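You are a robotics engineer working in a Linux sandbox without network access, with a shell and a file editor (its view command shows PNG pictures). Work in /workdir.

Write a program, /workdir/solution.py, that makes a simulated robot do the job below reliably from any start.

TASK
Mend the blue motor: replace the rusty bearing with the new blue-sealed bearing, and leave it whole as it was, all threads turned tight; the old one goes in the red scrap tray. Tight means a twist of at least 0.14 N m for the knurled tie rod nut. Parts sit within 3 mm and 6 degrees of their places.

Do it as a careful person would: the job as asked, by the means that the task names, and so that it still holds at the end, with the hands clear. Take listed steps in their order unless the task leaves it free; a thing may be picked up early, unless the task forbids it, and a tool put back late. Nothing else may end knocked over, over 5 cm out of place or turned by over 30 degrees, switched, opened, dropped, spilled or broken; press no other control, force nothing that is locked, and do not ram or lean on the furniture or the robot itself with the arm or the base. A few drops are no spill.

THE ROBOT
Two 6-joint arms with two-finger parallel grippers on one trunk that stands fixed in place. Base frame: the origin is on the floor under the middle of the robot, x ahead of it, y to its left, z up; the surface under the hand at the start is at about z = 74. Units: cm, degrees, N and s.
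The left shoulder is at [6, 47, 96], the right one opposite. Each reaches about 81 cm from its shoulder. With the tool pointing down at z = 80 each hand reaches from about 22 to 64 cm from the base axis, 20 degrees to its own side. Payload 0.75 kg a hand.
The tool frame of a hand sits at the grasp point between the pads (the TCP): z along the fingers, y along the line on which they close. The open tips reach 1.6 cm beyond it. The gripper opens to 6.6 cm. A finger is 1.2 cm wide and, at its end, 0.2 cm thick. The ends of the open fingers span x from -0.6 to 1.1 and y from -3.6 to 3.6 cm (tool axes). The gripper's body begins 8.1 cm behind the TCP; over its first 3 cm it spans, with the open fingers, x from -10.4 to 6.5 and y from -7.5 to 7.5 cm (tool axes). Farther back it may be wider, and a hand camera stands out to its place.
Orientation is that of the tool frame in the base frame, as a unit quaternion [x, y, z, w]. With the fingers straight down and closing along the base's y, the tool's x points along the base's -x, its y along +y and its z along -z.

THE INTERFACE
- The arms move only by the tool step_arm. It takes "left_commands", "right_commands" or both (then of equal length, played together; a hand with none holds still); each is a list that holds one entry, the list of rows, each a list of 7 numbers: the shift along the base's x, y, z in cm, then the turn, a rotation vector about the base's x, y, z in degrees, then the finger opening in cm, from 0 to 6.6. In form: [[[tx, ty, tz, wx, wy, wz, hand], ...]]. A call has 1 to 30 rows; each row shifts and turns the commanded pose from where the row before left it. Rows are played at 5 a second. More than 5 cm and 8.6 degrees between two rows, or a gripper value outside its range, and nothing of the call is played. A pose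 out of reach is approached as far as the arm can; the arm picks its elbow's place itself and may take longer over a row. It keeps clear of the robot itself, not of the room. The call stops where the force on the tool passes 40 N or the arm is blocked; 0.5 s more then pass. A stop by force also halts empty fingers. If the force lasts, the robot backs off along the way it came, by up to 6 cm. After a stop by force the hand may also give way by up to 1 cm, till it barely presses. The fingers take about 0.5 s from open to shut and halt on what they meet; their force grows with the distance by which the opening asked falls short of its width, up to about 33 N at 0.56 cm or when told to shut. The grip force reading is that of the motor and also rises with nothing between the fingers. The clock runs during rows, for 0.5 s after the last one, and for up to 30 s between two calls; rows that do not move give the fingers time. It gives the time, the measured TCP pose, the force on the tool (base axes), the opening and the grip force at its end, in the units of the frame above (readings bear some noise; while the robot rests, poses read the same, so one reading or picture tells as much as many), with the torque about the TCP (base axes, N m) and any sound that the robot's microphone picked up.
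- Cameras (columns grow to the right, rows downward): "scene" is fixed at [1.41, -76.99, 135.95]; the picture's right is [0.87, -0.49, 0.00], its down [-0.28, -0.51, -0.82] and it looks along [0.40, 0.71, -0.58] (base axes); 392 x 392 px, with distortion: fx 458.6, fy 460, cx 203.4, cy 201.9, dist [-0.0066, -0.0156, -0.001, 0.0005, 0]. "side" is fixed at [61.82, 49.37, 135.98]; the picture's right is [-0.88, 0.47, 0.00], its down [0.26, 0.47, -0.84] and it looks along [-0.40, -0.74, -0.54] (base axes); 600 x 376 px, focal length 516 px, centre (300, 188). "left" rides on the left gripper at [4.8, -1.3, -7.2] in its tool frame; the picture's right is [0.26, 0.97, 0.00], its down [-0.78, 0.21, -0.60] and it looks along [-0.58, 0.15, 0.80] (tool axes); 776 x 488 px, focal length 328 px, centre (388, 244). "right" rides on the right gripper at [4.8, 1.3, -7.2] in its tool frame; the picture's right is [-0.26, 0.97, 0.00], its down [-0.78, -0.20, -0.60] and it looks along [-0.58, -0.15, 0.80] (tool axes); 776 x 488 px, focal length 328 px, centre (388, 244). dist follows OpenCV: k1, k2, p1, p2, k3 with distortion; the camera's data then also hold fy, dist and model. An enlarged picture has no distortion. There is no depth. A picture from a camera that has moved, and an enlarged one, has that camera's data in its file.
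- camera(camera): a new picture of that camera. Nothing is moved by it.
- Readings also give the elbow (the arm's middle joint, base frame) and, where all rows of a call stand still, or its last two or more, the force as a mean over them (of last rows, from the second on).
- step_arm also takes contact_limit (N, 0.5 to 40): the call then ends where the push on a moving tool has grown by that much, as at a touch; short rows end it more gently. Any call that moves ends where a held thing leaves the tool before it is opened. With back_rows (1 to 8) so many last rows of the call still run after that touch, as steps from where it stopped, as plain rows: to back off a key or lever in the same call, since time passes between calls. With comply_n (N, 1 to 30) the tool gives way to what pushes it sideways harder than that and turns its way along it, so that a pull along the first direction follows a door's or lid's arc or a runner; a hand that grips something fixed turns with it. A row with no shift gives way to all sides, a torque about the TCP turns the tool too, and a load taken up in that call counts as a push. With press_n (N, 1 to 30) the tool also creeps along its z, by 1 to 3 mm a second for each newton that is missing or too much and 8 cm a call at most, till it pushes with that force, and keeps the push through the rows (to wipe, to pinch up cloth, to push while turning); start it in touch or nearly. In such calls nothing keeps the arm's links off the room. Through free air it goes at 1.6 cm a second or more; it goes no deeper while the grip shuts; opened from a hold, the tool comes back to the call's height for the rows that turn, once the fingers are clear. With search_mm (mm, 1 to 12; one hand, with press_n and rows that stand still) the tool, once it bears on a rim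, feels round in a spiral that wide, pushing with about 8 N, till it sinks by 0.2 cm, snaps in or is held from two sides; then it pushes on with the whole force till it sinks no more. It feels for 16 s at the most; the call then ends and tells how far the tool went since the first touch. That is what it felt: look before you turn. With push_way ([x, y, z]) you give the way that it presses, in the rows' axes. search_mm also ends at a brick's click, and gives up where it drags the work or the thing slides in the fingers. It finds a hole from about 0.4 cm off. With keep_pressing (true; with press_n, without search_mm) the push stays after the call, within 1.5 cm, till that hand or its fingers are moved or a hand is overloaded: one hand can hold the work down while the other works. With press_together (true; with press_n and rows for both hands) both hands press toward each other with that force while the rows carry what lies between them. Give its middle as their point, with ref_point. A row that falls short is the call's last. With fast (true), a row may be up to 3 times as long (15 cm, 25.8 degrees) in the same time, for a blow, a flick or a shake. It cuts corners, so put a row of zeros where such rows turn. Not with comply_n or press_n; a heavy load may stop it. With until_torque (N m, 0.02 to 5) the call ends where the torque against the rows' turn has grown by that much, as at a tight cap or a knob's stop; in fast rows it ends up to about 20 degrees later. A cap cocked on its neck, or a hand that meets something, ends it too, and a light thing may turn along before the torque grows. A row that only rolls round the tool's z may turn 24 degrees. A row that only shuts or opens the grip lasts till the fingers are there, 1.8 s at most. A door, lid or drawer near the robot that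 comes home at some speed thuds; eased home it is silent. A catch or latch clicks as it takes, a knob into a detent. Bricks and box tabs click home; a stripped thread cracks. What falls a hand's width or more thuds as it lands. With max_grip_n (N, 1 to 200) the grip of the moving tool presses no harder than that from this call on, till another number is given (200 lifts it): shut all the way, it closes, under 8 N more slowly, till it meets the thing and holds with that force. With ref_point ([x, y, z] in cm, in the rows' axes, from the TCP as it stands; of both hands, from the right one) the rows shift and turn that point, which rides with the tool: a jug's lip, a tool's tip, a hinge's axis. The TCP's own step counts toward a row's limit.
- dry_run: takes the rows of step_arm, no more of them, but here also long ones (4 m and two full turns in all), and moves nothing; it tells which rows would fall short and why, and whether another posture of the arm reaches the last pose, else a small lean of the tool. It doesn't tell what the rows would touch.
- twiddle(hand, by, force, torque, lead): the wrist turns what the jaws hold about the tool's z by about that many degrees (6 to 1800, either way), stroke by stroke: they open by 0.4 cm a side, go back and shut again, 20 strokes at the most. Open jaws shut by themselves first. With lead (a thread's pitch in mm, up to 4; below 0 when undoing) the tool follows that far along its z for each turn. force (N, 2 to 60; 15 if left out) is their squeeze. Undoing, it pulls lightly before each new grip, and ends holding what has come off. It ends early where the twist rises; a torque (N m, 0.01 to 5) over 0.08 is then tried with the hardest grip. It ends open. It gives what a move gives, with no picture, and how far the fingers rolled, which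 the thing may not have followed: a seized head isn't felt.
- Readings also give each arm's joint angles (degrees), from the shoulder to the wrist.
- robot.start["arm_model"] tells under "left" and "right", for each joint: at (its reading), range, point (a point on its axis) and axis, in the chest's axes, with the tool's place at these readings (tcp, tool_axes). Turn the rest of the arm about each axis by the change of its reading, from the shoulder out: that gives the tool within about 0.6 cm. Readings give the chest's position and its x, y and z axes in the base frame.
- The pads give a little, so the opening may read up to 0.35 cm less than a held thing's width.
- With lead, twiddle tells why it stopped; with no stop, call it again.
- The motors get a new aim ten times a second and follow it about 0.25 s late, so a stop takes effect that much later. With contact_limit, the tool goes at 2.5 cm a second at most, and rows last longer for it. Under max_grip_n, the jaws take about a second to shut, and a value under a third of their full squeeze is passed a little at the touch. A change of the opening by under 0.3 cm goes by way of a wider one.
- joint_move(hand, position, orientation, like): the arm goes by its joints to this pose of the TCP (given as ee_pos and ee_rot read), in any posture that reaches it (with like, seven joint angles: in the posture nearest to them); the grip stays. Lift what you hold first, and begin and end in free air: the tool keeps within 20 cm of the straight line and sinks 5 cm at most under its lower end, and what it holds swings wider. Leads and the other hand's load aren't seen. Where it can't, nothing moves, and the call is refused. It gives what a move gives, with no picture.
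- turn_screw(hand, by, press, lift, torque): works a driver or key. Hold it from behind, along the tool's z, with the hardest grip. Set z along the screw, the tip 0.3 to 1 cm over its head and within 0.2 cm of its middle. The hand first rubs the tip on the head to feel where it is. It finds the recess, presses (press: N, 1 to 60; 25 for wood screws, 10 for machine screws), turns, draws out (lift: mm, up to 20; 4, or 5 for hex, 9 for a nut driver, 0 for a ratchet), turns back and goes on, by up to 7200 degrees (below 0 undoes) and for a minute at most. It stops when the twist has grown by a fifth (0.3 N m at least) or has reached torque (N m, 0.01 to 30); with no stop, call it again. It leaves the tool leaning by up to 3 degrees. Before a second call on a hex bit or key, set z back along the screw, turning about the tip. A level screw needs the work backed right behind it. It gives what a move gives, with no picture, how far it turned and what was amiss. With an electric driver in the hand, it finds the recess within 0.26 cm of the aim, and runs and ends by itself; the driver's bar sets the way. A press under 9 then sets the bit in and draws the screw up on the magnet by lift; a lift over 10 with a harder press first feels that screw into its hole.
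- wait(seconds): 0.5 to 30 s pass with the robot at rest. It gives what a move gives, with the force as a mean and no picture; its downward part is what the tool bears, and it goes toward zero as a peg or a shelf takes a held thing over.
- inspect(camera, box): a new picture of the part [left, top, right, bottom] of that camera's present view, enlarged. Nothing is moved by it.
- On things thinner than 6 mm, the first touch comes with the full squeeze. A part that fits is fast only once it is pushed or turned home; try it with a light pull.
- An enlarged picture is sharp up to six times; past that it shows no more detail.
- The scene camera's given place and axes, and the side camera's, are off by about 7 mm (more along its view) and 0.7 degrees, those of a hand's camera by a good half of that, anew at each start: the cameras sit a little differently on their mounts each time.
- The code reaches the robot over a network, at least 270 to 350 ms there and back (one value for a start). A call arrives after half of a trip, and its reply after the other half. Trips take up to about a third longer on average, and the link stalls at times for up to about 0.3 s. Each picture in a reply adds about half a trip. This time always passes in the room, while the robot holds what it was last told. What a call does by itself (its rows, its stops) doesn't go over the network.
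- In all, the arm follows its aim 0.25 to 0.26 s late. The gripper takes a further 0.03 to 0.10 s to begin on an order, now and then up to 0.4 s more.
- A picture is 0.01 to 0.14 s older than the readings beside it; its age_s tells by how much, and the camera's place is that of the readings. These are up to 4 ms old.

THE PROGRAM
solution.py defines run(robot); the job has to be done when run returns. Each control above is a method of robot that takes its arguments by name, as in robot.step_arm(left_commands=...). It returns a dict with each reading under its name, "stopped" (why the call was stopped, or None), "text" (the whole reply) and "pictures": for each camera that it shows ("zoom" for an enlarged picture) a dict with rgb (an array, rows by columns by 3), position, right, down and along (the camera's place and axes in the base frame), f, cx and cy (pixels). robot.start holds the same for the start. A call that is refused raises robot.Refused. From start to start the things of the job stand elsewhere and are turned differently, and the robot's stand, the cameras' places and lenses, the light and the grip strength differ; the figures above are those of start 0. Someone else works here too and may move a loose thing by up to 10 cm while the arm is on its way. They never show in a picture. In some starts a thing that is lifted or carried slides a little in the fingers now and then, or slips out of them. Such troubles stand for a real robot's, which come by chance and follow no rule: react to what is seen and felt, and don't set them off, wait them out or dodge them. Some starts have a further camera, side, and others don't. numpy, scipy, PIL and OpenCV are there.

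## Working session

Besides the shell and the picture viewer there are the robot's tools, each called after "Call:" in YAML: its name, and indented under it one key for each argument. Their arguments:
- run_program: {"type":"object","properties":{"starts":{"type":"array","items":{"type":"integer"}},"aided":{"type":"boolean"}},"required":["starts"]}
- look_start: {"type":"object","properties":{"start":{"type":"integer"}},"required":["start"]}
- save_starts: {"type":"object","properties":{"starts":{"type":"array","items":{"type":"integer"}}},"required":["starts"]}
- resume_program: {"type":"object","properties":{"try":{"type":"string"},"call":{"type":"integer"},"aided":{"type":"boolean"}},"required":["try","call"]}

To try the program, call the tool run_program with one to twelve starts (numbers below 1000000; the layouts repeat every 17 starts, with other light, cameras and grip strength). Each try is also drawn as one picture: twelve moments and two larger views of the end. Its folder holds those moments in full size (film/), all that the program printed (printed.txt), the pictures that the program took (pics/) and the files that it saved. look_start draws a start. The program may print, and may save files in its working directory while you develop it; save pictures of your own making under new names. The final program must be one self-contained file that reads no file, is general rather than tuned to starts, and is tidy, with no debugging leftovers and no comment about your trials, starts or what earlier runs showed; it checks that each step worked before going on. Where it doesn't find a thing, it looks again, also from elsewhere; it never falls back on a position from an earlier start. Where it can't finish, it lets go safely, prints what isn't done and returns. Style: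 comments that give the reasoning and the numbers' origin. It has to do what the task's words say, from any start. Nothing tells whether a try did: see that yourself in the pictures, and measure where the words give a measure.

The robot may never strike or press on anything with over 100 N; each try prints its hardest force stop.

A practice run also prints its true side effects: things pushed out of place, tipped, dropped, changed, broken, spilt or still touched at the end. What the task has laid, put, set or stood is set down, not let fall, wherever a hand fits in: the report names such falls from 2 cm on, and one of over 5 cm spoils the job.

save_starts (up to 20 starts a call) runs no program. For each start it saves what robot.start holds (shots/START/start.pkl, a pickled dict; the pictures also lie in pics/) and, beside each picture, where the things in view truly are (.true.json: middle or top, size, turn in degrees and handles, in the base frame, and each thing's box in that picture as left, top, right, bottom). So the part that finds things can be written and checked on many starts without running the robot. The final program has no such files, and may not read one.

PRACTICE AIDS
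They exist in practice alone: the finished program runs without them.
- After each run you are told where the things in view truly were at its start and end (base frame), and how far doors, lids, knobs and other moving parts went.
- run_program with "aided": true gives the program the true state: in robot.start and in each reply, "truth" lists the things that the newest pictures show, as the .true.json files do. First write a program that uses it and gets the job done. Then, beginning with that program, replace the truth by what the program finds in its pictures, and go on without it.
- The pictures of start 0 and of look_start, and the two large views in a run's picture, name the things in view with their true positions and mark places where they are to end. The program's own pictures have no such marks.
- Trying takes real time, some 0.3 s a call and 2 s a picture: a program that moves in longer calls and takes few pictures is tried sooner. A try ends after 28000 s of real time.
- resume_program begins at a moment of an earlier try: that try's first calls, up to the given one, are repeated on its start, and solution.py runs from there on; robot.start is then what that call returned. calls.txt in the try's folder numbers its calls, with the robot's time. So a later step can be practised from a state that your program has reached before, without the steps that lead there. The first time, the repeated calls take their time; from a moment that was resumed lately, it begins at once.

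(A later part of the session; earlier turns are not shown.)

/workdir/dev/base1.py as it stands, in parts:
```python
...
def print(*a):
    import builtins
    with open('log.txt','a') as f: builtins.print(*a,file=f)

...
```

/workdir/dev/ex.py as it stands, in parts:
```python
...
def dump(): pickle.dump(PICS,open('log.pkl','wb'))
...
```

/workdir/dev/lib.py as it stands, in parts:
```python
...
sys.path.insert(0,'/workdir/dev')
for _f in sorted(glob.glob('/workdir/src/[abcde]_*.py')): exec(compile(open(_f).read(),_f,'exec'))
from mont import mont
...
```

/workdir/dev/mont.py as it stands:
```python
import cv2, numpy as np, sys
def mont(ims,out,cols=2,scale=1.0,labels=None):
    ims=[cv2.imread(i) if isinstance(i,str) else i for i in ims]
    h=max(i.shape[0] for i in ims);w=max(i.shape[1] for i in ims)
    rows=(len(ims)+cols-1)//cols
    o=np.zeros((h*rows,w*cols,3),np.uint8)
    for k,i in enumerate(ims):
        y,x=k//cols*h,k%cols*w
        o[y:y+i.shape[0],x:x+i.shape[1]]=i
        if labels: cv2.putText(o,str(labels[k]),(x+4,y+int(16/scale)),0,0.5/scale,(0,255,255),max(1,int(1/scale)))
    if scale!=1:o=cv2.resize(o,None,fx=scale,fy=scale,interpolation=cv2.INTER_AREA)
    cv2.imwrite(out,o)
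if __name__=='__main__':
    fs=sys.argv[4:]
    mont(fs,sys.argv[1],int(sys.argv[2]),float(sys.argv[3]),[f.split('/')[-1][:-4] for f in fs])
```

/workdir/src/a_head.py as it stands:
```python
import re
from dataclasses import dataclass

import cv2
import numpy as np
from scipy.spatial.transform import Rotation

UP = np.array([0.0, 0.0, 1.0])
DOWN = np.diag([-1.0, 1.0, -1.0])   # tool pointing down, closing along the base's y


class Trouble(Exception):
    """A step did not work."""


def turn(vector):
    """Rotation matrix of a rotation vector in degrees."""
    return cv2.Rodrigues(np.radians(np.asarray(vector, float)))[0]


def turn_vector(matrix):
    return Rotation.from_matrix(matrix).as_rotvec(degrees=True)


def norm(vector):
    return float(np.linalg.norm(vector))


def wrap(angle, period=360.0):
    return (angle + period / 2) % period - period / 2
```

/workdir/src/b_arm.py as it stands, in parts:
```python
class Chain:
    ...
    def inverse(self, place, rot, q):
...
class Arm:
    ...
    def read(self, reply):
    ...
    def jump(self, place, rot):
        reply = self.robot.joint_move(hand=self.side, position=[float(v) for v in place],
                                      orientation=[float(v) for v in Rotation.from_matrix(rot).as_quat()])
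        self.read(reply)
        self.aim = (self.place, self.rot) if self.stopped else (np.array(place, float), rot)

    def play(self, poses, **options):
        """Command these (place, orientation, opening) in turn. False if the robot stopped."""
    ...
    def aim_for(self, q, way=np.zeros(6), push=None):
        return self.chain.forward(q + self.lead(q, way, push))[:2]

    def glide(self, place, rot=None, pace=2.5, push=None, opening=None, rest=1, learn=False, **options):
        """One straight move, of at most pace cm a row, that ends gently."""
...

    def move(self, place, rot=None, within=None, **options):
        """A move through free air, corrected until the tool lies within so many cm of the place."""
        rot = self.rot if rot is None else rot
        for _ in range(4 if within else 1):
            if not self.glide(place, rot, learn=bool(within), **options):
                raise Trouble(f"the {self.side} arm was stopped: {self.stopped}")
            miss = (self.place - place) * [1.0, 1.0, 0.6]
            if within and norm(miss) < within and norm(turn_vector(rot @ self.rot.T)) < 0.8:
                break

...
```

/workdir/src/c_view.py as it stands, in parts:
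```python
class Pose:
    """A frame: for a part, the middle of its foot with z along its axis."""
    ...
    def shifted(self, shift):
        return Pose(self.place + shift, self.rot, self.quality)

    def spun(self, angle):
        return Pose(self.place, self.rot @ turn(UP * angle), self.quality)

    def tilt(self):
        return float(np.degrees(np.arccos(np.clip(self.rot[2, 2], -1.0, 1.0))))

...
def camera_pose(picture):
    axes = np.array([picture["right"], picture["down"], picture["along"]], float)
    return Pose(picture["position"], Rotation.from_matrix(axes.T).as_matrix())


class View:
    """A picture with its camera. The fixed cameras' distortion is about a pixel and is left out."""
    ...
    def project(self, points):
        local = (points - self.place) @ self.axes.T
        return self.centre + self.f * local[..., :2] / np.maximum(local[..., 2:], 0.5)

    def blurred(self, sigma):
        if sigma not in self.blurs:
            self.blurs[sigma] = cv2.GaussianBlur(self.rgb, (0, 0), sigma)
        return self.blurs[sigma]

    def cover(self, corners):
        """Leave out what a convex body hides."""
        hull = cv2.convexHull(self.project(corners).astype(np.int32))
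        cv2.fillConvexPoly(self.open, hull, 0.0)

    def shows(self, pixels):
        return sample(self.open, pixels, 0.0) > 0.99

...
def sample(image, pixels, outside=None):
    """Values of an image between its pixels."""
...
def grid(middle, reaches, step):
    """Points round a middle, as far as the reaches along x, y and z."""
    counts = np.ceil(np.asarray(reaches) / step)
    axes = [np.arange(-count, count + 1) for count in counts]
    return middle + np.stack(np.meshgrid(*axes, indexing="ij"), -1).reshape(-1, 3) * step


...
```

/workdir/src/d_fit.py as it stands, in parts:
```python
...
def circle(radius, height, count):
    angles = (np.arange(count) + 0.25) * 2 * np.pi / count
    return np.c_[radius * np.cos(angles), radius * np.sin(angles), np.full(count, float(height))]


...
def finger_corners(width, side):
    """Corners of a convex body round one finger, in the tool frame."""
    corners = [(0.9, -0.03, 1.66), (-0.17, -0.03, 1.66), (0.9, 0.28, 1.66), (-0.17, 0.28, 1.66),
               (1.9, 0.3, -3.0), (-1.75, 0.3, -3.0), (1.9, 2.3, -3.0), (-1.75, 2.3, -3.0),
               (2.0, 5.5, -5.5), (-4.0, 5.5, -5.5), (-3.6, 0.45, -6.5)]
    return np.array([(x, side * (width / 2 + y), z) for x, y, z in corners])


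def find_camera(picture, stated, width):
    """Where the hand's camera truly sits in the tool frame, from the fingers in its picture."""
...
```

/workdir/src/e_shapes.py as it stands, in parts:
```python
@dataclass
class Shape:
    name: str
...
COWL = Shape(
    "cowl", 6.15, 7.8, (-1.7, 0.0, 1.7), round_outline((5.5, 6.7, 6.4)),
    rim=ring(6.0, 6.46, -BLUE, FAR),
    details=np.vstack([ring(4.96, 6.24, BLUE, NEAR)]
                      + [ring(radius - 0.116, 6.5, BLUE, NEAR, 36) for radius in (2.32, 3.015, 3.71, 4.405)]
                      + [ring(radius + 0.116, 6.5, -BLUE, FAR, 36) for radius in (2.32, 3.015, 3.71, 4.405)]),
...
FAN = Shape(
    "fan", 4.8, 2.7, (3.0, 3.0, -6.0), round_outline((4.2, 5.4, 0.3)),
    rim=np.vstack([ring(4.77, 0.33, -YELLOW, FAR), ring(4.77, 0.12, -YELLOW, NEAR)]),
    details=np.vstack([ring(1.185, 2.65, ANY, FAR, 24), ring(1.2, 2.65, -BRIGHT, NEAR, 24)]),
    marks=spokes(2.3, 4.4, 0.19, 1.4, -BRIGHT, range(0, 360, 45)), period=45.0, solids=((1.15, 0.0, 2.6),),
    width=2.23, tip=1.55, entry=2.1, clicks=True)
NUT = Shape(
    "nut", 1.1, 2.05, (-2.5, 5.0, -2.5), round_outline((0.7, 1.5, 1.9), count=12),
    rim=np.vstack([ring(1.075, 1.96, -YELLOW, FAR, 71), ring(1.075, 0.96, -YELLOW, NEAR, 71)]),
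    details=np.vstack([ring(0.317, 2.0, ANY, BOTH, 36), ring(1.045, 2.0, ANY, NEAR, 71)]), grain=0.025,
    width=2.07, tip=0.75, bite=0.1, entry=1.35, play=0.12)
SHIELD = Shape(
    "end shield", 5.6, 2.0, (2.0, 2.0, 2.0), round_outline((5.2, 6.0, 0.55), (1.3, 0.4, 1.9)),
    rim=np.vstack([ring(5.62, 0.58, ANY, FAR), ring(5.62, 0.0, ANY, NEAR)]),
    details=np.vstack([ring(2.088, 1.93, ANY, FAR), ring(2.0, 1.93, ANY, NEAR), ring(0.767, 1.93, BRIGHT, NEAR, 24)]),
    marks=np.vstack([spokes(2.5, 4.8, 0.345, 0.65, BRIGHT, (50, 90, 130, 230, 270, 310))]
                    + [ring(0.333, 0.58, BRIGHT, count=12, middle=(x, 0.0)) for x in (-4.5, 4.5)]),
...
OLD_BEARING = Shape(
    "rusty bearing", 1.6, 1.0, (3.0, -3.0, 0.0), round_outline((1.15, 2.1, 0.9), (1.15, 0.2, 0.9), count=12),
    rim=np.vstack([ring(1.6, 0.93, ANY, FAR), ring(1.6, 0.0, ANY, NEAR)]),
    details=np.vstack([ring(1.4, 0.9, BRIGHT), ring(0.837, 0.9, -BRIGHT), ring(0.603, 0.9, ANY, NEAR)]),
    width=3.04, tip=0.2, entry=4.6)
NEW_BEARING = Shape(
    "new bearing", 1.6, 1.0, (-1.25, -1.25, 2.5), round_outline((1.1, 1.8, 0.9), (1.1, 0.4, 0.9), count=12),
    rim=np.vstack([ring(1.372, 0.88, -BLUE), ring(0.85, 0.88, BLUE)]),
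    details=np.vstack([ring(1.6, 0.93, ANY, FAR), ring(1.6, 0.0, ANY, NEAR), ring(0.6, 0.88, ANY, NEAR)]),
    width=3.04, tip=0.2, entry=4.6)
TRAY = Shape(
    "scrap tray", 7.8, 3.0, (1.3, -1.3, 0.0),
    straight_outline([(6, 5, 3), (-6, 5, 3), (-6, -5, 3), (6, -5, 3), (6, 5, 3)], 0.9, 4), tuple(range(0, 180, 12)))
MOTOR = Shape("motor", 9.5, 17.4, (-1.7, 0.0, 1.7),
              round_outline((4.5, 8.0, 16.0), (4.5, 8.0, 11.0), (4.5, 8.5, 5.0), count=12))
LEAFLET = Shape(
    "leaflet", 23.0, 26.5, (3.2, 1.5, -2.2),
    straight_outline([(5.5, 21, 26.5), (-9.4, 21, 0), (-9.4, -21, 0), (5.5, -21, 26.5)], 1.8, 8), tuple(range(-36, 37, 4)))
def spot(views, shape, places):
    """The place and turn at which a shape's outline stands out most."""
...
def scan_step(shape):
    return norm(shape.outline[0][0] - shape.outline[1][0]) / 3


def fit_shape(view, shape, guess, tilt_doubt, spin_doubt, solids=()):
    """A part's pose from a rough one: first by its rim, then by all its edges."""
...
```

```bash
cd /workdir && python3 - <<'E'
s=open('/workdir/src/b_arm.py').read()
a=s.index("    def move(self");
s=s[:a]+'''    def move(self, place, rot, within=None, **options):
        """A move through free air, corrected until the tool lies within so many cm of the place."""
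        for _ in range(4 if within else 1):
            if not self.glide(place, rot, learn=bool(within), **options):
                raise Trouble(f"the {self.side} arm was stopped: {self.stopped}")
            miss = norm((self.place - place) * [1.0, 1.0, 0.6])
            if not within or miss < within and norm(turn_vector(rot @ self.rot.T)) < 0.8:
                return
            if miss > 1.0:
                raise Trouble(f"the {self.side} arm stays {miss:.1f} cm off its aim")

    def grip(self, opening, rows=3, roll=0.0, **options):
        """Open or shut the fingers, then roll anticlockwise (seen from above) about the tool's axis."""
        place, rot = self.aim_for(self.q)
        count = int(np.ceil(abs(roll) / 24.0))
        poses = [(place, rot, self.opening)] + [(place, rot, opening)] * rows
        poses += [(place, turn(-rot[:, 2] * roll * k / count) @ rot, opening) for k in range(1, count + 1)]
        return self.play(poses, **options)
'''
open('/workdir/src/b_arm.py','w').write(s)
s=open('/workdir/src/a_head.py').read()
s+='''

def heading(vector):
    return float(np.degrees(np.arctan2(vector[1], vector[0])))
'''
open('/workdir/src/a_head.py','w').write(s)
E
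cat > src/f_hand.py <<'E'
WRIST = 19.97
EASY_REACH, FULL_REACH = 59.2, 60.2
BODY = np.array([(x, y, -8.1) for x in np.linspace(-10.4, 6.5, 6) for y in np.linspace(-7.5, 7.5, 6)]
                + [(x, y, -6.3) for x in (3.5, 6.5) for y in (-3.5, 0.0, 3.5)])


class Hand(Arm):
    """An arm with its camera. Its poses are levelled: the slant of its readings is taken out."""

    def __init__(self, robot, side):
        super().__init__(robot, side)
        self.slant, self.slant_doubt = np.eye(3), 4.0
        self.first_picture = robot.start["pictures"][side]
        self.stated_camera = self.tool.inverse() @ camera_pose(self.first_picture)
        self.camera = find_camera(self.first_picture, self.stated_camera, self.width)
        self.resting = False
        self.part = self.grasp = None

    @property
    def tool(self):
        return Pose(self.place, self.slant @ self.rot)

    def azimuth(self, place):
        return heading(place - self.chain.shoulder)

    def distance(self, place):
        return norm((place - self.chain.shoulder)[:2])

    def upright(self, place, roll=0.0):
        """The tool pointing down at a place; with no roll, its camera is on the shoulder's side."""
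        return Pose(place, turn(UP * (self.azimuth(place) + roll)) @ DOWN)

    def roll(self, tool):
        return wrap(heading(np.cross(tool.rot[:, 1], UP)) - self.azimuth(tool.place))

    def stretch(self, tool):
        return norm(tool.place - WRIST * self.slant.T @ tool.rot[:, 2] - self.chain.shoulder)

    def corners(self, tool, opening):
        """Points on the outside of the fingers, the gripper's body and the camera."""
        fingers = [(x, side * (opening / 2 + 0.25 + 0.415 * back), 1.6 - back) for side in (-1, 1)
                   for back in (0.0, 1.5, 3.0, 5.0, 7.0) for x in (-0.2 - 0.34 * back, 0.9 + 0.21 * back)]
        return tool.at(np.vstack([fingers, BODY]))

    def go(self, tool, **options):
        """Move to a pose; at the end of its reach the tool leans outward about its tips as far as it must."""
        self.resting = False
        tips = tool.at([0.0, 0.0, 1.6])
        lean = turn(turn(UP * self.azimuth(tips)) @ [0.0, -0.25, 0.0])
        for _ in range(160):
            if self.stretch(tool) <= FULL_REACH:
                return self.move(tool.place, self.slant.T @ tool.rot, **options)
            tool = Pose(tips + lean @ (tool.place - tips), lean @ tool.rot)
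        raise Trouble(f"the {self.side} arm doesn't reach there")

    def view(self, points=None):
        """A new picture, enlarged round these points, without what the fingers hide."""
        camera = self.tool @ self.camera
        size = np.array(np.shape(self.first_picture["rgb"])[1::-1])
        share = 1.0
        if points is not None:
            pixels = View(self.first_picture, camera).project(points).clip(0.0, size)
            share = max(1 / 6, *(np.ptp(pixels, axis=0) / size))
        if share > 0.9:
            picture = self.robot.camera(camera=self.side)["pictures"][self.side]
        else:
            corner = np.clip((pixels.min(axis=0) + pixels.max(axis=0) - share * size) / 2, 0.0, (1 - share) * size)
            box = [int(v) for v in (*corner, *(corner + share * size))]
            picture = self.robot.inspect(camera=self.side, box=box)["pictures"]["zoom"]
        view = View(picture, camera)
        for side in (-1, 1):
            view.cover(self.tool.at(finger_corners(self.width, side)))
        return view

    def level(self, pose):
        """Take out the slant that an upright part seems to have. Gives the part's levelled pose."""
        levelling = pose.levelling()
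        self.slant, self.slant_doubt = levelling @ self.slant, 1.5
        return Pose(self.place + levelling @ (pose.place - self.place), levelling @ pose.rot, pose.quality)
E
cat > src/g_bench.py <<'E'
SEEN = 0.45
TABLE = 74.0
PLATFORM_EDGE, PLATFORM_TOP = 18.0, 82.0
MOTOR_BODIES = ((10.0, 0.8), (9.3, 8.5), (6.6, 10.0), (4.8, 12.0), (1.5, 15.0))
SHAFT_TOP = 15.0


class Part:
    """A loose thing and what is known about it."""

    def __init__(self, shape, pose=None, on_motor=False):
        self.shape, self.pose, self.on_motor = shape, pose, on_motor
        self.seat = self.hand = self.slant = None
        self.not_at = []

    def hull(self, margin=0.0, pose=None):
        radius = self.shape.radius + margin
        return (pose or self.pose).at(np.vstack([circle(radius, 0.0, 12), circle(radius, self.shape.height, 12)]))


class Bench:
    """What stands on the table, and where there is room."""

    def __init__(self):
        self.motor = self.leaflet = None
        self.parts, self.views = [], []

    def bodies(self, without=(), motor=True):
        """Upright cylinders (foot, radius, top) round all things but the leaflet."""
        bodies = [(part.pose.place, part.shape.radius, part.pose.place[2] + part.shape.height) for part in self.parts
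                  if part.pose and part not in without and (motor or not part.on_motor)]
        if motor:
            bodies += [(self.motor.place, radius, self.motor.place[2] + top) for radius, top in MOTOR_BODIES]
        return bodies

    def gap(self, points, bodies):
        """How far these points keep from the bodies, the robot's platform and the leaflet's face."""
        gaps = [np.maximum(np.linalg.norm((points - foot)[:, :2], axis=1) - radius, points[:, 2] - top)
                for foot, radius, top in bodies]
        gaps.append(np.maximum(points[:, 0] - PLATFORM_EDGE, points[:, 2] - PLATFORM_TOP))
        if self.leaflet:
            x, y, z = self.leaflet.inverse().at(points).T
            gaps.append(np.maximum(0.49 * z - 0.87 * (x + 10.0), np.abs(y) - 23.0))
        return float(np.min(gaps))

    def clear_height(self, start, end, hanging, radius, without):
        """How high the TCP must be between two places, with a load that hangs so far under it."""
        height, way = TABLE + hanging + 1.5, (end - start)[:2]
        for foot, body_radius, top in self.bodies(without):
            share = np.clip((foot - start)[:2] @ way / max(way @ way, 1e-6), 0.0, 1.0)
            gap = norm((foot - start)[:2] - share * way) - body_radius
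            if gap < 14.0:
                height = max(height, top + 1.5 + (hanging if gap < radius + 1.5 else -5.0))
        return height

    def mask(self, view, without=()):
        """Leave the known things out of a picture."""
        view = copy(view)
        view.open = view.open.copy()
        for foot, radius, top in self.bodies(without):
            if top > foot[2] + 0.9 and radius != MOTOR_BODIES[1][0]:
                view.cover(foot + np.vstack([circle(radius + 0.3, 0.0, 12), circle(radius + 0.3, top - foot[2], 12)]))
        if self.leaflet:
            view.cover(self.leaflet.at([(x, y, z) for y in (-23, 23) for x, z in ((-10, 0), (10, 0), (5, 28))]))
        return view

    def bare(self, place, radius):
        """Whether the overviews showed nothing but table round this place."""
        points = place + np.vstack([circle(ring_, 0.0, int(5 * ring_)) for ring_ in np.arange(0.7, radius, 1.0)])
        bare = np.zeros(len(points), bool)
        for view in self.views:
            image, around = view.blurred(0.8), view.project(grid(self.motor.place, [24, 24, 0], 3.0))
            table = np.median(sample(image, around)[view.shows(around)], axis=0)
            pixels = view.project(points)
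            ratio = np.log((sample(image, pixels) + 12.0) / (table + 12.0))
            bare |= view.shows(pixels) & (np.ptp(ratio, axis=1) < 0.12) & (np.abs(ratio.mean(axis=1)) < 0.45)
        return bare.mean() > 0.97
E
cat > src/h_job.py <<'E'
YAWS = np.arange(0.0, 360.0, 15.0)
LEANS = (0.0, 4.0, 8.0, 12.0, 16.0, 20.0, 25.0, 30.0, 36.0, 42.0, -8.0, -16.0)
MOST_LEAN_AT_MOTOR = 25.0
NUT_ROLL, STROKE, NUT_PITCH, NUT_REST = 90.0, 288.0, 0.08, 0.45
TIGHT = 0.14


def opening_for(shape):
    return shape.width + 1.2


def pecks(shape):
    """Small shifts and turns round a seat, the nearest first."""
    shifts = [np.zeros(3), *circle(shape.play, 0.0, 4), *circle(1.2 * shape.play, 0.0, 4) @ turn(UP * 45.0),
              *circle(2.2 * shape.play, 0.0, 7)]
    spins = [0.0, 0.0, 2.0, -2.0, 0.0] if shape is SHIELD else [0.0]
    return [(shift, spins[k % len(spins)]) for k, shift in enumerate(shifts)]


class Job:
    def __init__(self, robot):
        self.robot, self.bench = robot, Bench()
        self.hands = [Hand(robot, "left"), Hand(robot, "right")]
        self.tray, self.new = Part(TRAY), Part(NEW_BEARING)
        self.bench.parts += [self.tray, self.new]
        self.worker = None

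    # ---- moving about

    def rest(self, hand):
        if hand.resting:
            return
        tool = hand.upright(hand.chain.shoulder * [0.0, 0.75, 0.0] + [28.0, 0.0, 104.0])
        if self.bench.motor:
            self.travel(hand, tool)
        hand.jump(tool.place, tool.rot)
        hand.resting = True

    def travel(self, hand, tool, opening=None, within=None):
        """Up as far as need be, across, and down to a pose, with the other hand out of the way."""
        hanging, radius = 1.9, 5.0
        if hand.part:
            hull = hand.part.hull(pose=hand.tool @ hand.grasp.inverse())
            hanging, radius = max(hanging, hand.place[2] - hull[:, 2].min()), max(radius, hand.part.shape.radius + 1.0)
        height = self.bench.clear_height(hand.place, tool.place, hanging, radius, [hand.part])
        if hand.place[2] < height - 0.4:
            hand.go(hand.tool.shifted(UP * (height - hand.place[2])), pace=2.0)
        roll = hand.roll(tool) - hand.roll(hand.tool)
        if abs(roll) > 100.0 and not hand.grip(hand.opening, 0, roll):
            raise Trouble(f"the {hand.side} arm was stopped: {hand.stopped}")
        if tool.place[2] < height - 0.4:
            hand.go(tool.shifted(UP * (height - tool.place[2])), opening=opening)
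        hand.go(tool, opening=opening, within=within)

    def use(self, hand):
        for other in self.hands:
            if other is not hand:
                self.rest(other)
        return hand

    def nearest_hand(self, place):
        return min(self.hands, key=lambda hand: hand.distance(place) - (hand is self.worker) * 2.0)

    # ---- planning

    def effort(self, hand, part, tool, on_motor, without=()):
        """What speaks against holding a part with the tool in this pose; infinite where it can't be done."""
        bench, shape = self.bench, part.shape
        top = bench.motor.place[2] + SHAFT_TOP + 2.0 + shape.tip + 1.6
        roll = hand.roll(tool)
        if on_motor and shape is NUT:
            return abs(roll - NUT_ROLL) / 30.0 + 10.0 * tool.rot[2, 2] + 10.0
        if max(hand.stretch(tool), hand.stretch(tool.shifted(UP * (top - tool.place[2])))) > EASY_REACH:
            return np.inf
        if abs(roll) > 140.0 or hand.distance(tool.place) < 20.0:
            return np.inf
        gap = bench.gap(hand.corners(tool, opening_for(shape)), bench.bodies([part, *without], not on_motor))
        return np.inf if gap < -0.5 else (roll / 90.0) ** 2 + 2.0 * max(0.0, 2.0 - gap) ** 2

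    def plan(self, hand, part, goal=None, to_motor=False):
        """The best grasp (effort, hand, grasp) that also lets the hand put the part at a goal."""
        shape, best = part.shape, (np.inf, hand, None)
        for lean in LEANS:
            if (part.on_motor or to_motor) and abs(lean) > (0.0 if shape is NUT else MOST_LEAN_AT_MOTOR):
                continue
            grasps = [shape.grasp(yaw, lean) for yaw in YAWS]
            efforts = abs(lean) / 5.0 + np.array([self.effort(hand, part, part.pose @ grasp, part.on_motor)
                                                  for grasp in grasps])
            if goal and efforts.min() < best[0]:
                there = np.array([self.effort(hand, part, goal @ grasp, to_motor, [self.tray]) for grasp in grasps])
                efforts += np.min([np.roll(there, -int(spin / 15.0)) + extra
                                   for spin, extra in self.spins(shape, to_motor)], axis=0)
            if efforts.min() < best[0]:
                best = (efforts.min(), hand, grasps[np.argmin(efforts)])
        return best

    @staticmethod
    def spins(shape, on_motor):
        """The turns that a part may be put down with, each with what speaks against it."""
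        if on_motor and shape.period:
            return [(spin, 6.0 * (spin != 0)) for spin in np.arange(0.0, 360.0, shape.period)]
        return [(spin, 0.0) for spin in YAWS]

    def best_turn(self, hand, goal, on_motor, without=()):
        """The goal of the held part, turned as suits the hand best, and the effort of it."""
        return min(((self.effort(hand, hand.part, goal.spun(spin) @ hand.grasp, on_motor, without) + extra,
                     goal.spun(spin)) for spin, extra in self.spins(hand.part.shape, on_motor)), key=lambda pair: pair[0])

    def free_spot(self, hand, taker):
        """A bare place on the table for the held part, from which the taker can fetch it."""
        bench, part = self.bench, hand.part
        room = max(part.shape.radius, 4.5) + 2.5
        other = self.hands[hand is self.hands[0]]

        def drawback(place):
            crowding = sum(max(0.0, room + radius - norm((place - foot)[:2])) for foot, radius, _ in bench.bodies([part]))
            crowding += max(0.0, 18.0 - norm(place - bench.motor.place)) + max(0.0, 24.0 - place[0])
            far = sum(max(0.0, each.distance(place) - 52.0) for each in (hand, taker))
            near = max(0.0, 28.0 - hand.distance(place))
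            in_the_way = max(0.0, 72.0 - other.distance(place)) * (taker is hand)
            return norm(place - bench.motor.place) + 6.0 * crowding + 1.5 * (far + near) + in_the_way

        best = (np.inf, None)
        for place in sorted(grid(bench.motor.place, [32, 36, 0], 2.0), key=drawback)[:200]:
            if drawback(place) > best[0]:
                break
            if bench.bare(place, part.shape.radius + 1.5):
                effort, goal = self.best_turn(hand, Pose(place), False)
                if effort + drawback(place) < best[0]:
                    best = (effort + drawback(place), goal)
        if not best[1]:
            raise Trouble(f"there is no room for the {part.shape.name}")
        return best[1]

    # ---- looking

    def fixed_views(self):
        return [View(self.robot.camera(camera=name)["pictures"][name])
                for name in ("scene", "side") if name in self.robot.start["pictures"]]

    def overviews(self, hand, place):
        """Pictures all round, from high over a place or as near it as the hand gets."""
        outward = (place - hand.chain.shoulder) * [1.0, 1.0, 0.0]
        place = place * [1.0, 1.0, 0.0] - outward * max(0.0, 1.0 - 50.0 / norm(outward)) + UP * 103.0
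        for roll in (0.0, 120.0, -120.0):
            self.travel(self.use(hand), hand.upright(place, roll), opening=6.6)
            yield hand.view()

    def examine(self, hand, part, reach, spin_doubt=180.0):
        """Measure a resting part within reach of where it is thought to be, and level the hand by it."""
        shape, view = part.shape, hand.view(part.hull(reach))
        shaft = [(0.6, 0.0, self.bench.motor.place[2] + SHAFT_TOP - part.pose.place[2])]
        solids = shaft if part.on_motor and shape in (SHIELD, OLD_BEARING, NEW_BEARING) else []
        found = spot([view], shape, grid(part.pose.place, [reach, reach, 0.0], scan_step(shape)))
        doubt = 0.3 if part.on_motor and shape.radius < 2.0 else hand.slant_doubt
        pose = max((fit_shape(view, shape, Pose(place, part.pose.rot), doubt, spin_doubt, solids)
                    for place in (part.pose.place, found.place)), key=lambda pose: pose.quality)
        if pose.quality < SEEN or pose.tilt() > 2.0 * hand.slant_doubt + 1.0:
            return False
        part.pose = hand.level(pose)
        return True

    def sighting(self, part, views):
        """Where a part that lies on the table shows in these pictures."""
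        shape = part.shape
        places = grid(self.bench.motor.place, [32.0, 42.0, 0.0], scan_step(shape))
        places = places[places[:, 0] > PLATFORM_EDGE]
        for place in part.not_at:
            places = places[np.linalg.norm((places - place)[:, :2], axis=1) > shape.radius / 2 + 1.0]
        pose = spot([self.bench.mask(view, [part]) for view in views], shape, places)
        return pose if pose.quality > 0.5 else None

    def search(self, part):
        """Look for a part round where it was last, then from other places."""
        motor = self.bench.motor.place
        places = [part.pose.place] if part.pose else []
        part.pose, part.on_motor = None, False
        for place in places + [motor + shift for shift in ((0, 16, 0), (0, -16, 0), (14, 0, 0), (-12, 0, 0))]:
            for view in self.overviews(self.nearest_hand(place), place):
                part.pose = self.sighting(part, [view])
                if part.pose:
                    return
        raise Trouble(f"the {part.shape.name} is nowhere to be seen")

    def survey(self):
        """Find the motor, the leaflet, the tray and the new bearing. Gives the cowl."""
        bench = self.bench
        for hand in self.hands:
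            self.rest(hand)
            if hand.camera.quality < 0.8:
                picture = self.robot.camera(camera=hand.side)["pictures"][hand.side]
                hand.camera = max(hand.camera, find_camera(picture, hand.stated_camera, hand.width),
                                  key=lambda pose: pose.quality)
        fixed = self.fixed_views()
        views = fixed + [View(picture) for picture in self.robot.start["pictures"].values()]
        bench.motor = spot(views, MOTOR, grid(np.array([42.0, 0.0, TABLE]), [22.0, 40.0, 0.0], 1.0))
        hand = self.worker = min(self.hands, key=lambda hand: hand.distance(bench.motor.place + [0.0, 4.0, 0.0]))
        cowl = self.add(COWL, bench.motor.shifted(UP * 9.6))
        for shift in (np.zeros(3), *circle(7.0, 0.0, 4)):
            cowl.pose = bench.motor.shifted(shift + UP * 9.6)
            self.travel(hand, cowl.pose @ self.plan(hand, cowl)[2] @ Pose([2.0, 0.0, -10.0]))
            if self.examine(hand, cowl, 9.0):
                break
        else:
            raise Trouble("the motor is nowhere to be seen")
        bench.motor = Pose(cowl.pose.place - UP * 9.6)
        bench.views = fixed + list(self.overviews(hand, bench.motor.place))
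        leaflet = spot(bench.views, LEAFLET, grid(bench.motor.place + [26.0, 0.0, 0.0], [18.0, 45.0, 0.0], 1.2))
        bench.leaflet = leaflet if leaflet.quality > 0.5 else None
        for part in (self.tray, self.new):
            part.pose = self.sighting(part, bench.views)
            if not part.pose:
                self.search(part)
        return cowl

    def add(self, shape, pose):
        part = Part(shape, pose, on_motor=True)
        self.bench.parts.append(part)
        return part

    # ---- taking and putting

    def approach(self, hand, part, grasp):
        """Bring the open fingers round a part. False if it isn't where it was thought to be."""
        shape, planned = part.shape, part.pose
        opening, hover = opening_for(shape), shape.height - shape.tip + 0.9
        self.travel(self.use(hand), planned @ grasp @ Pose([0.0, 0.0, -5.0 - shape.radius / 2]), opening)
        if not self.examine(hand, part, 1.5 if part.on_motor else 4.0):
            part.not_at.append(planned.place)
            self.search(part)
            return False
        if norm(part.pose.place - planned.place) > 2.5 or abs(heading(planned.rot.T @ part.pose.rot[:, 0])) > 25.0:
            return False
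        hand.go((part.pose @ grasp).shifted(UP * hover), within=0.2)
        seen = part.pose
        if not self.examine(hand, part, 0.8, 8.0) or norm(part.pose.place - seen.place) > 0.6:
            return False
        if part.on_motor and not part.seat:
            part.seat, part.hand, part.slant = part.pose, hand, hand.slant
        part.not_at = []
        hand.go(part.pose @ grasp, within=0.15, pace=1.0)
        return True

    def close(self, hand, part, grasp):
        hand.grip(0.0, 4)
        if abs(hand.width - part.shape.width) > 0.3:
            raise Trouble(f"the fingers shut to {hand.width:.1f} cm, not on the {part.shape.name}")
        hand.part, hand.grasp = part, grasp

    def fetch(self, part, hands, goal=None, to_motor=False):
        """Take hold of a part with one of these hands so that it can put it at a goal, if need be by way of the table."""
        for _ in range(10):
            takers = [part.hand or self.worker] if part.on_motor else self.hands
            plans = [self.plan(hand, part, goal, to_motor) for hand in takers if hand in hands]
            effort, hand, grasp = min(plans + [(np.inf, None, None)], key=lambda plan: plan[0])
            direct = effort < np.inf
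            if not direct:
                effort, hand, grasp = min((self.plan(hand, part) for hand in takers), key=lambda plan: plan[0])
            if effort == np.inf:
                raise Trouble(f"no hand gets at the {part.shape.name}")
            if not self.approach(hand, part, grasp):
                continue
            if part.on_motor and part.shape is NUT:
                self.unscrew(hand, part)
            else:
                self.close(hand, part, grasp)
            self.lift(hand)
            if direct:
                return hand
            self.set_down(hand, self.free_spot(hand, min(hands, key=lambda hand: hand.distance(goal.place))))
        raise Trouble(f"the {part.shape.name} could not be taken")

    def lift(self, hand):
        part = hand.part
        rise = part.shape.entry + 0.8 if part.on_motor else 1.5
        hand.go((part.pose @ hand.grasp).shifted(UP * rise), pace=0.7)
        if abs(hand.width - part.shape.width) > 0.3 or hand.place[2] < (part.pose @ hand.grasp).place[2] + rise - 0.6:
            raise Trouble(f"the {part.shape.name} didn't come along")
        part.on_motor = False

    def sink(self, hand, tool, lowest, step):
        """Lower the tool in steps toward a height over this pose till something holds it up. Gives its height."""
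        height = hand.place[2] - tool.place[2]
        for aim in np.linspace(height, lowest, int(np.ceil((height - lowest) / step)) + 1)[1:]:
            hand.go(tool.shifted(UP * aim), pace=0.5, rest=0)
            height = hand.place[2] - tool.place[2]
            if height > aim + 0.3:
                break
        return height

    def release(self, hand, pose):
        part = hand.part
        hand.grip(opening_for(part.shape))
        part.pose, hand.part = pose, None
        hand.go(hand.tool.shifted(UP * (part.shape.height - part.shape.tip + 1.2)), pace=1.2)

    def set_down(self, hand, goal):
        tool = goal @ hand.grasp
        self.travel(hand, tool.shifted(UP * 1.3), within=0.3)
        self.release(hand, goal.shifted(UP * self.sink(hand, tool, -1.3, 0.45)))

    def measure_hold(self, hand):
        """See how the part sits in the fingers; it may have slid down or swung about the pads."""
        part, held = hand.part, hand.grasp.inverse()
        view = hand.view(part.hull(0.6, hand.tool @ held))
        best = Pose(held.place, quality=0.0)
        for swing in (0.0, 5.0, -5.0, 11.0, -11.0, 18.0, -18.0, 27.0, -27.0):
            for slide in (0.0, 0.4, 0.8):
                pivot = Pose([part.shape.bite, 0.0, 1.1])
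                guess = hand.tool @ pivot @ Pose([0.0, 0.0, slide], turn([0.0, swing, 0.0])) @ pivot.inverse() @ held
                best = max(best, fit_shape(view, part.shape, guess, 3.0, 10.0), key=lambda pose: pose.quality)
                if best.quality > 0.62:
                    break
            if best.quality > 0.62:
                break
        if best.quality < SEEN:
            raise Trouble(f"the {part.shape.name} isn't seen in the fingers")
        hand.grasp = best.inverse() @ hand.tool
        return best

    def park(self, part):
        """Take a part off the motor and set it on the table."""
        hand = self.fetch(part, [part.hand or self.worker])
        self.set_down(hand, self.free_spot(hand, hand))

    def scrap(self, part):
        """Set a part down in the middle of the tray."""
        tray = self.tray
        hand = self.fetch(part, self.hands, tray.pose.shifted(UP * 0.4))
        for _ in range(4):
            goal = self.best_turn(hand, tray.pose.shifted(UP * 0.4), False, [tray])[1]
            self.travel(hand, goal @ hand.grasp @ Pose([-2.0, 0.0, -12.0]))
            planned = tray.pose.place
            seen = spot([hand.view()], TRAY, grid(planned, [14.0, 14.0, 0.0], 0.4))
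            if seen.quality > 0.35:
                tray.pose = seen
            if seen.quality > 0.5 and norm(seen.place - planned) < 3.0:
                break
        else:
            raise Trouble("the scrap tray isn't where it was")
        self.set_down(hand, self.best_turn(hand, tray.pose.shifted(UP * 0.4), False, [tray])[1])

    def insert(self, hand):
        """Lower the held part onto its seat, feeling round for the way in where it stands on something."""
        part, shape = hand.part, hand.part.shape
        hand.slant = part.slant
        goal = self.best_turn(hand, part.seat, True)[1]
        rest = NUT_REST if shape is NUT else 0.0
        self.travel(hand, (goal @ hand.grasp).shifted(UP * (shape.entry + 0.7)))
        for shift, spin in pecks(shape):
            self.measure_hold(hand)
            tool = goal.shifted(shift).spun(spin) @ hand.grasp
            hand.go(tool.shifted(UP * (hand.place[2] - tool.place[2])), within=0.4 * shape.play)
            height = self.sink(hand, tool, rest - 0.3, 0.35 if shape is NUT else 0.5)
            if shape.clicks and height < 1.0:
                for push in (10.0, 18.0):
                    hand.go(tool.shifted(-0.1 * UP), push=-push * UP, rest=2)
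                    if "click" in hand.heard:
                        break
            pose = self.measure_hold(hand)
            if pose.place[2] - goal.place[2] < rest + 0.3 and pose.tilt() < 5.0:
                return pose
            hand.go(hand.tool.shifted(UP * 1.2), pace=0.6)
        raise Trouble(f"the {shape.name} doesn't go on")

    def fit(self, part):
        hand = self.fetch(part, [part.hand], part.seat, True)
        pose = self.insert(hand)
        part.on_motor = True
        if part.shape is NUT:
            self.screw_on(hand, part)
            pose = part.seat
        self.release(hand, pose)
        if not self.examine(hand, part, 0.8, 8.0):
            raise Trouble(f"the {part.shape.name} isn't seen on the motor")
        miss = part.seat.inverse() @ part.pose
        if norm(miss.place[:2]) > 0.3 or abs(miss.place[2]) > 0.25:
            raise Trouble(f"the {part.shape.name} is {norm(miss.place):.2f} cm off its seat")

    # ---- nuts

    def regrip(self, hand, nut, height, roll):
        """Open, roll to where the next stroke begins and centre the fingers on the nut."""
        if not hand.grip(opening_for(NUT) - 0.1, 2, roll - hand.roll(hand.tool)):
            raise Trouble(f"the {hand.side} hand met something at the nut: {hand.stopped}")
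        place = nut.seat.place + UP * height
        hand.go(Pose(place) @ NUT.grasp(hand.azimuth(place) + roll, 0.0), within=0.15)

    def unscrew(self, hand, nut):
        """Stroke after stroke, till a light pull lifts the nut."""
        for stroke in range(16):
            self.regrip(hand, nut, min(NUT_REST, NUT_PITCH * stroke * STROKE / 360.0), -STROKE / 2)
            if not hand.grip(0.0, 4, STROKE) or abs(hand.width - NUT.width) > 0.3:
                raise Trouble("the fingers lost the nut")
            if stroke >= 4:
                before = hand.tool
                hand.go(before.shifted(UP * 0.9), pace=0.45)
                if hand.place[2] > before.place[2] + 0.5 and abs(hand.width - NUT.width) < 0.3:
                    hand.part, hand.grasp = nut, nut.seat.shifted(UP * NUT_REST).inverse() @ before
                    nut.pose = nut.seat.shifted(UP * NUT_REST)
                    return
        raise Trouble("the nut doesn't come off")

    def screw_on(self, hand, nut):
        for stroke in range(16):
            if stroke:
                self.regrip(hand, nut, max(0.0, NUT_REST - NUT_PITCH * stroke * STROKE / 360.0), STROKE / 2)
            roll = -STROKE / 2 - hand.roll(hand.tool)
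            options = {} if stroke else {"push": -6.0 * UP}
            if not hand.grip(0.0, 4 if stroke else 0, roll, until_torque=0.12, **options):
                break
        else:
            raise Trouble("the nut turns on and on")
        for _ in range(2):
            self.regrip(hand, nut, 0.0, NUT_ROLL)
            hand.grip(0.0, 5)
            place, rot = hand.aim
            for angle in np.arange(2.0, 16.1, 2.0):
                hand.play([(place, turn(rot[:, 2] * angle) @ rot, 0.0)] * 4)

    # ---- the job

    def work(self):
        bench = self.bench
        cowl = self.survey()
        self.park(cowl)
        bench.motor = Pose(cowl.seat.place - UP * 9.6)
        fan = self.add(FAN, bench.motor.shifted(UP * 12.9))
        self.park(fan)
        shield = self.add(SHIELD, bench.motor.shifted(UP * 10.0))
        nuts = []
        self.look_at_shield(self.worker, shield)
        for x in (-4.5, 4.5):
            nuts.append(self.add(NUT, shield.pose @ Pose([x, 0.0, 0.6])))
        nuts.sort(key=lambda nut: self.worker.distance(nut.pose.place))
        for nut in nuts:
            nut.hand = self.nearest_hand(nut.pose.place)
            if nut.hand is not self.worker:
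                self.look_at_shield(nut.hand, shield)
            self.park(nut)
        self.park(shield)
        old = self.add(OLD_BEARING, shield.seat.shifted(UP * 0.4))
        self.scrap(old)
        self.new.seat, self.new.hand, self.new.slant = old.seat, old.hand, old.slant
        for part in (self.new, shield, *reversed(nuts), fan, cowl):
            self.fit(part)
        for hand in self.hands:
            self.rest(hand)

    def look_at_shield(self, hand, shield):
        for _ in range(3):
            self.travel(self.use(hand), shield.pose @ self.plan(hand, shield)[2] @ Pose([0.0, 0.0, -8.0]), 6.6)
            if self.examine(hand, shield, 2.5):
                return
        raise Trouble("the end shield isn't seen")


def run(robot):
    Job(robot).work()
E
python3 - <<'E'
s=open('/workdir/src/b_arm.py').read()
s=s.replace("def grip(self, opening, rows=3, roll=0.0, **options):","def grip(self, opening, rows=3, roll=0.0, push=None, **options):").replace("place, rot = self.aim_for(self.q)\n        count","place, rot = self.aim_for(self.q, push=push)\n        count")
open('/workdir/src/b_arm.py','w').write(s)
s=open('/workdir/src/a_head.py').read()
s=s.replace("from dataclasses","from copy import copy\nfrom dataclasses")
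open('/workdir/src/a_head.py','w').write(s)
s=open('/workdir/src/e_shapes.py').read()
s=s.replace("@dataclass\n","@dataclass(eq=False)\n")
open('/workdir/src/e_shapes.py','w').write(s)
E
sed -i 's/\[abcde\]_/[a-h]_/' dev/lib.py; head -20 runs/019_start2/calls.txt | cut -c1-200; cat runs/015_start4/printed.txt | tail -5
```

```text
1 2.8 s step_arm
2 5.1 s step_arm
3 5.2 s camera
4 9.1 s step_arm
5 10.7 s step_arm
6 12.0 s step_arm
7 13.5 s step_arm
8 13.8 s camera
9 16.2 s step_arm
10 17.6 s step_arm
11 19.0 s step_arm
12 20.5 s step_arm
13 20.9 s camera
14 23.2 s step_arm
15 24.5 s step_arm
16 26.6 s step_arm
17 27.0 s camera
18 30.8 s step_arm
19 31.0 s camera
20 34.6 s step_arm
```

```bash
cd /workdir && df -h . | tail -1 && du -sh runs && cat > dev/build.py <<'E'
import glob,sys,ast
code='\n\n'.join(open(f).read().rstrip('\n')+'\n' for f in sorted(glob.glob('/workdir/src/[a-z]_*.py')))
if 'clean' not in sys.argv: code+="\n\nexec(compile(open('/workdir/dev/hook.py').read(),'hook','exec'))\n"
ast.parse(code);open('/workdir/solution.py','w').write(code);print(len(code.split('\n')),'lines')
E
cat > dev/hook.py <<'E'
# dev only: logs what the program does beside the truth
import pickle,traceback,builtins,time,functools
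np.set_printoptions(suppress=True,precision=2,linewidth=220)
def _log(*a):
    with open('log.txt','a') as f: builtins.print(*a,file=f)
class _Spy:
    def __init__(s,r): s._r=r;s.start=r.start;s.Refused=r.Refused;s.n=0;s.truth=r.start.get('truth');s.clock=0;s.pics=[];s.calls=[];s.fits=[]
    def __getattr__(s,name):
        f=getattr(s._r,name)
        def g(**k):
            r=f(**k);s.n+=1;s.truth=r.get('truth');s.clock=r.get('clock',s.clock)
            if name in('camera','inspect'):
                for c,p in r['pictures'].items():
                    q=dict(p);q['rgb']=cv2.imencode('.jpg',np.asarray(p['rgb'])[...,::-1],[cv2.IMWRITE_JPEG_QUALITY,97,cv2.IMWRITE_JPEG_SAMPLING_FACTOR,cv2.IMWRITE_JPEG_SAMPLING_FACTOR_444])[1];s.pics.append(dict(n=s.n,cam=k.get('camera'),pic=q,truth=s.truth))
                line=f"{s.n} {name} {k} pic{len(s.pics)-1}"
            else:
                side=k.get('hand') or ('left' if 'left_commands' in k else 'right')
                rows=k.get(side+'_commands',[[]])[0];d=np.sum(rows,0)[:6].round(2).tolist() if rows else ''
                o={a:b for a,b in k.items() if 'commands' not in a and a not in('hand','position','orientation')}
                ex=[l for l in r['text'].split('\n') if l and not l.startswith(('left','right','chest','clock','stopped','stops so','truth'))]
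                line=f"{s.n} {side[0]} t{r.get('clock')} n{len(rows)} {d} {round(rows[-1][6],2) if rows else name} {o or ''} -> {r.get(side+'_ee_pos')} F{r.get(side+'_mean force',r.get(side+'_force'))} Tz{r.get(side+'_ft_torque',[0,0,0])[2]} w{r.get(side+'_gripper_width')} g{r.get(side+'_gripper_force')} {r.get('stopped') or ''} {ex or ''} {_tr(s,_cur[0]) if _cur[0] else ''}"
                s.calls.append(dict(n=s.n,name=name,k=k,r={a:b for a,b in r.items() if a not in('pictures','text')}))
                if r.get('stopped') or ex: _log('      !',s.n,(r.get('stopped') or '')[:110],ex)
            _log('        ',line) if 0 else open('spy.txt','a').write(line+'\n')
            return r
        return g
_NAMES={'cowl':'cowl','fan':'cream fan','nut':'nut','end shield':'shield','rusty bearing':'rusty','new bearing':'sealed','scrap tray':'scrap tray'}
_cur=[None];_S=[None];_depth=[0]
def _truth(s,part):
    T=[t for t in (s.truth or []) if _NAMES[part.shape.name] in t['name'] and 'centre' in t]
    if not T:return None
    ref=part.pose.place if part.pose else np.zeros(3)
    for h in _S[1].hands if len(_S)>1 else []:
        if h.part is part: ref=h.place
    return min(T,key=lambda t:norm(np.array(t['centre'])-ref))
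def _tr(s,part):
    t=_truth(s,part)
    return f"T{t['centre']} y{t['yaw']} t{t['tilt']}" if t else 'T-'
def _fmt(x):
    if isinstance(x,Pose):return f"{x.place} y{heading(x.rot[:,0]):.1f} t{x.tilt():.1f} q{x.quality:.2f}"
    if isinstance(x,Part):return x.shape.name
    if isinstance(x,Hand):return x.side
    if isinstance(x,(list,tuple)):return '['+','.join(map(_fmt,x))+']'
    if isinstance(x,float):return '%.2f'%x
    if isinstance(x,View):return 'view'
    return str(x)
def _wrap(name,before):
    if not hasattr(Job,name):return
    f=getattr(Job,name)
    def g(self,*a,**k):
        s=_S[0];part=next((x for x in a if isinstance(x,Part)),None) or next((x.part for x in a if isinstance(x,Hand)),None)
        hand=next((x for x in a if isinstance(x,Hand)),None)
        if part:_cur[0]=part
        ind='  '*_depth[0]
        if before:_log(f"{ind}[{s.n} t{s.clock:.0f}] {name} {_fmt(a)}")
        _depth[0]+=1;g0=hand.grasp if hand else None
        try:r=f(self,*a,**k)
        finally:_depth[0]-=1
        ex=''
        if name=='examine':ex=f"{_fmt(part.pose) if r else ''} slant{turn_vector(hand.slant)} {_tr(s,part)} pic{len(s.pics)-1} fits{[round(float(x['pose'].quality),2) for x in s.fits if x['pic']==len(s.pics)-1]}"
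        if name=='measure_hold' and hand.grasp:d=hand.grasp.inverse();ex=f"inhand{d.place} turn{turn_vector(d.rot@g0.rot)} {_tr(s,part)} pic{len(s.pics)-1}"
        if name in('sink','release'):ex=f"F{hand.force.round(0)} {_tr(s,part)}"
        if name=='survey':ex=f"leaflet {_fmt(self.bench.leaflet)} tray {_fmt(self.tray.pose)} {_tr(s,self.tray)} new {_fmt(self.new.pose)} cams {[(h.camera.place-h.stated_camera.place,round(h.camera.quality,2)) for h in self.hands]}"
        if name=='approach' and r:ex=f"roll {hand.roll(hand.tool):.0f} lean {180-hand.tool.tilt():.1f} stretch {hand.stretch(hand.tool):.1f} miss {hand.place-(part.pose@a[2]).place}"
        if not before or ex:_log(f"{ind}[{s.n} t{s.clock:.0f}] {name} {_fmt(part) if part else ''} -> {_fmt(r)} {ex}")
        return r
    setattr(Job,name,g)
for _n in('park','fit','scrap','search','unscrew','screw_on','insert','set_down','survey','tighten','recover','upend'):_wrap(_n,True)
for _n in('examine','measure_hold','sink','release','sighting','approach','twist'):_wrap(_n,False)
_fit0=fit_shape
def fit_shape(view,shape,guess,*a,**k):
    p=_fit0(view,shape,guess,*a,**k);s=_S[0];J=_S[1] if len(_S)>1 else None
    cam=s.pics[-1]['cam'];h=[h for h in J.hands if h.side==cam]
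    if h:s.fits.append(dict(pic=len(s.pics)-1,shape=shape.name,guess=guess,pose=p,args=a,camera=Pose(view.place,view.axes.T),tool=h[0].tool,slant=h[0].slant,width=h[0].width,held=h[0].part is not None))
    return p
_init0=Job.__init__
def _init(self,*a):_S.append(self);_init0(self,*a)
Job.__init__=_init
_run0=run
def run(robot):
    s=_S[0]=_Spy(robot);t=time.process_time()
    try:_run0(s)
    except BaseException:_log(traceback.format_exc());builtins.print('CRASH',traceback.format_exc()[-300:])
    finally:
        _log('END t',s.clock,'calls',s.n,'pics',len(s.pics),'cpu %.0f'%(time.process_time()-t))
        P=lambda p:(p.place,p.rot,p.quality)
        pickle.dump(dict(pics=s.pics,calls=s.calls,fits=[{k:P(v) if isinstance(v,Pose) else v for k,v in f.items()} for f in s.fits]),open('spy.pkl','wb'))
E
python3 dev/build.py
```

```text
/dev/vda        252G  1.8G   80G   3% /
260M	runs
1187 lines
```

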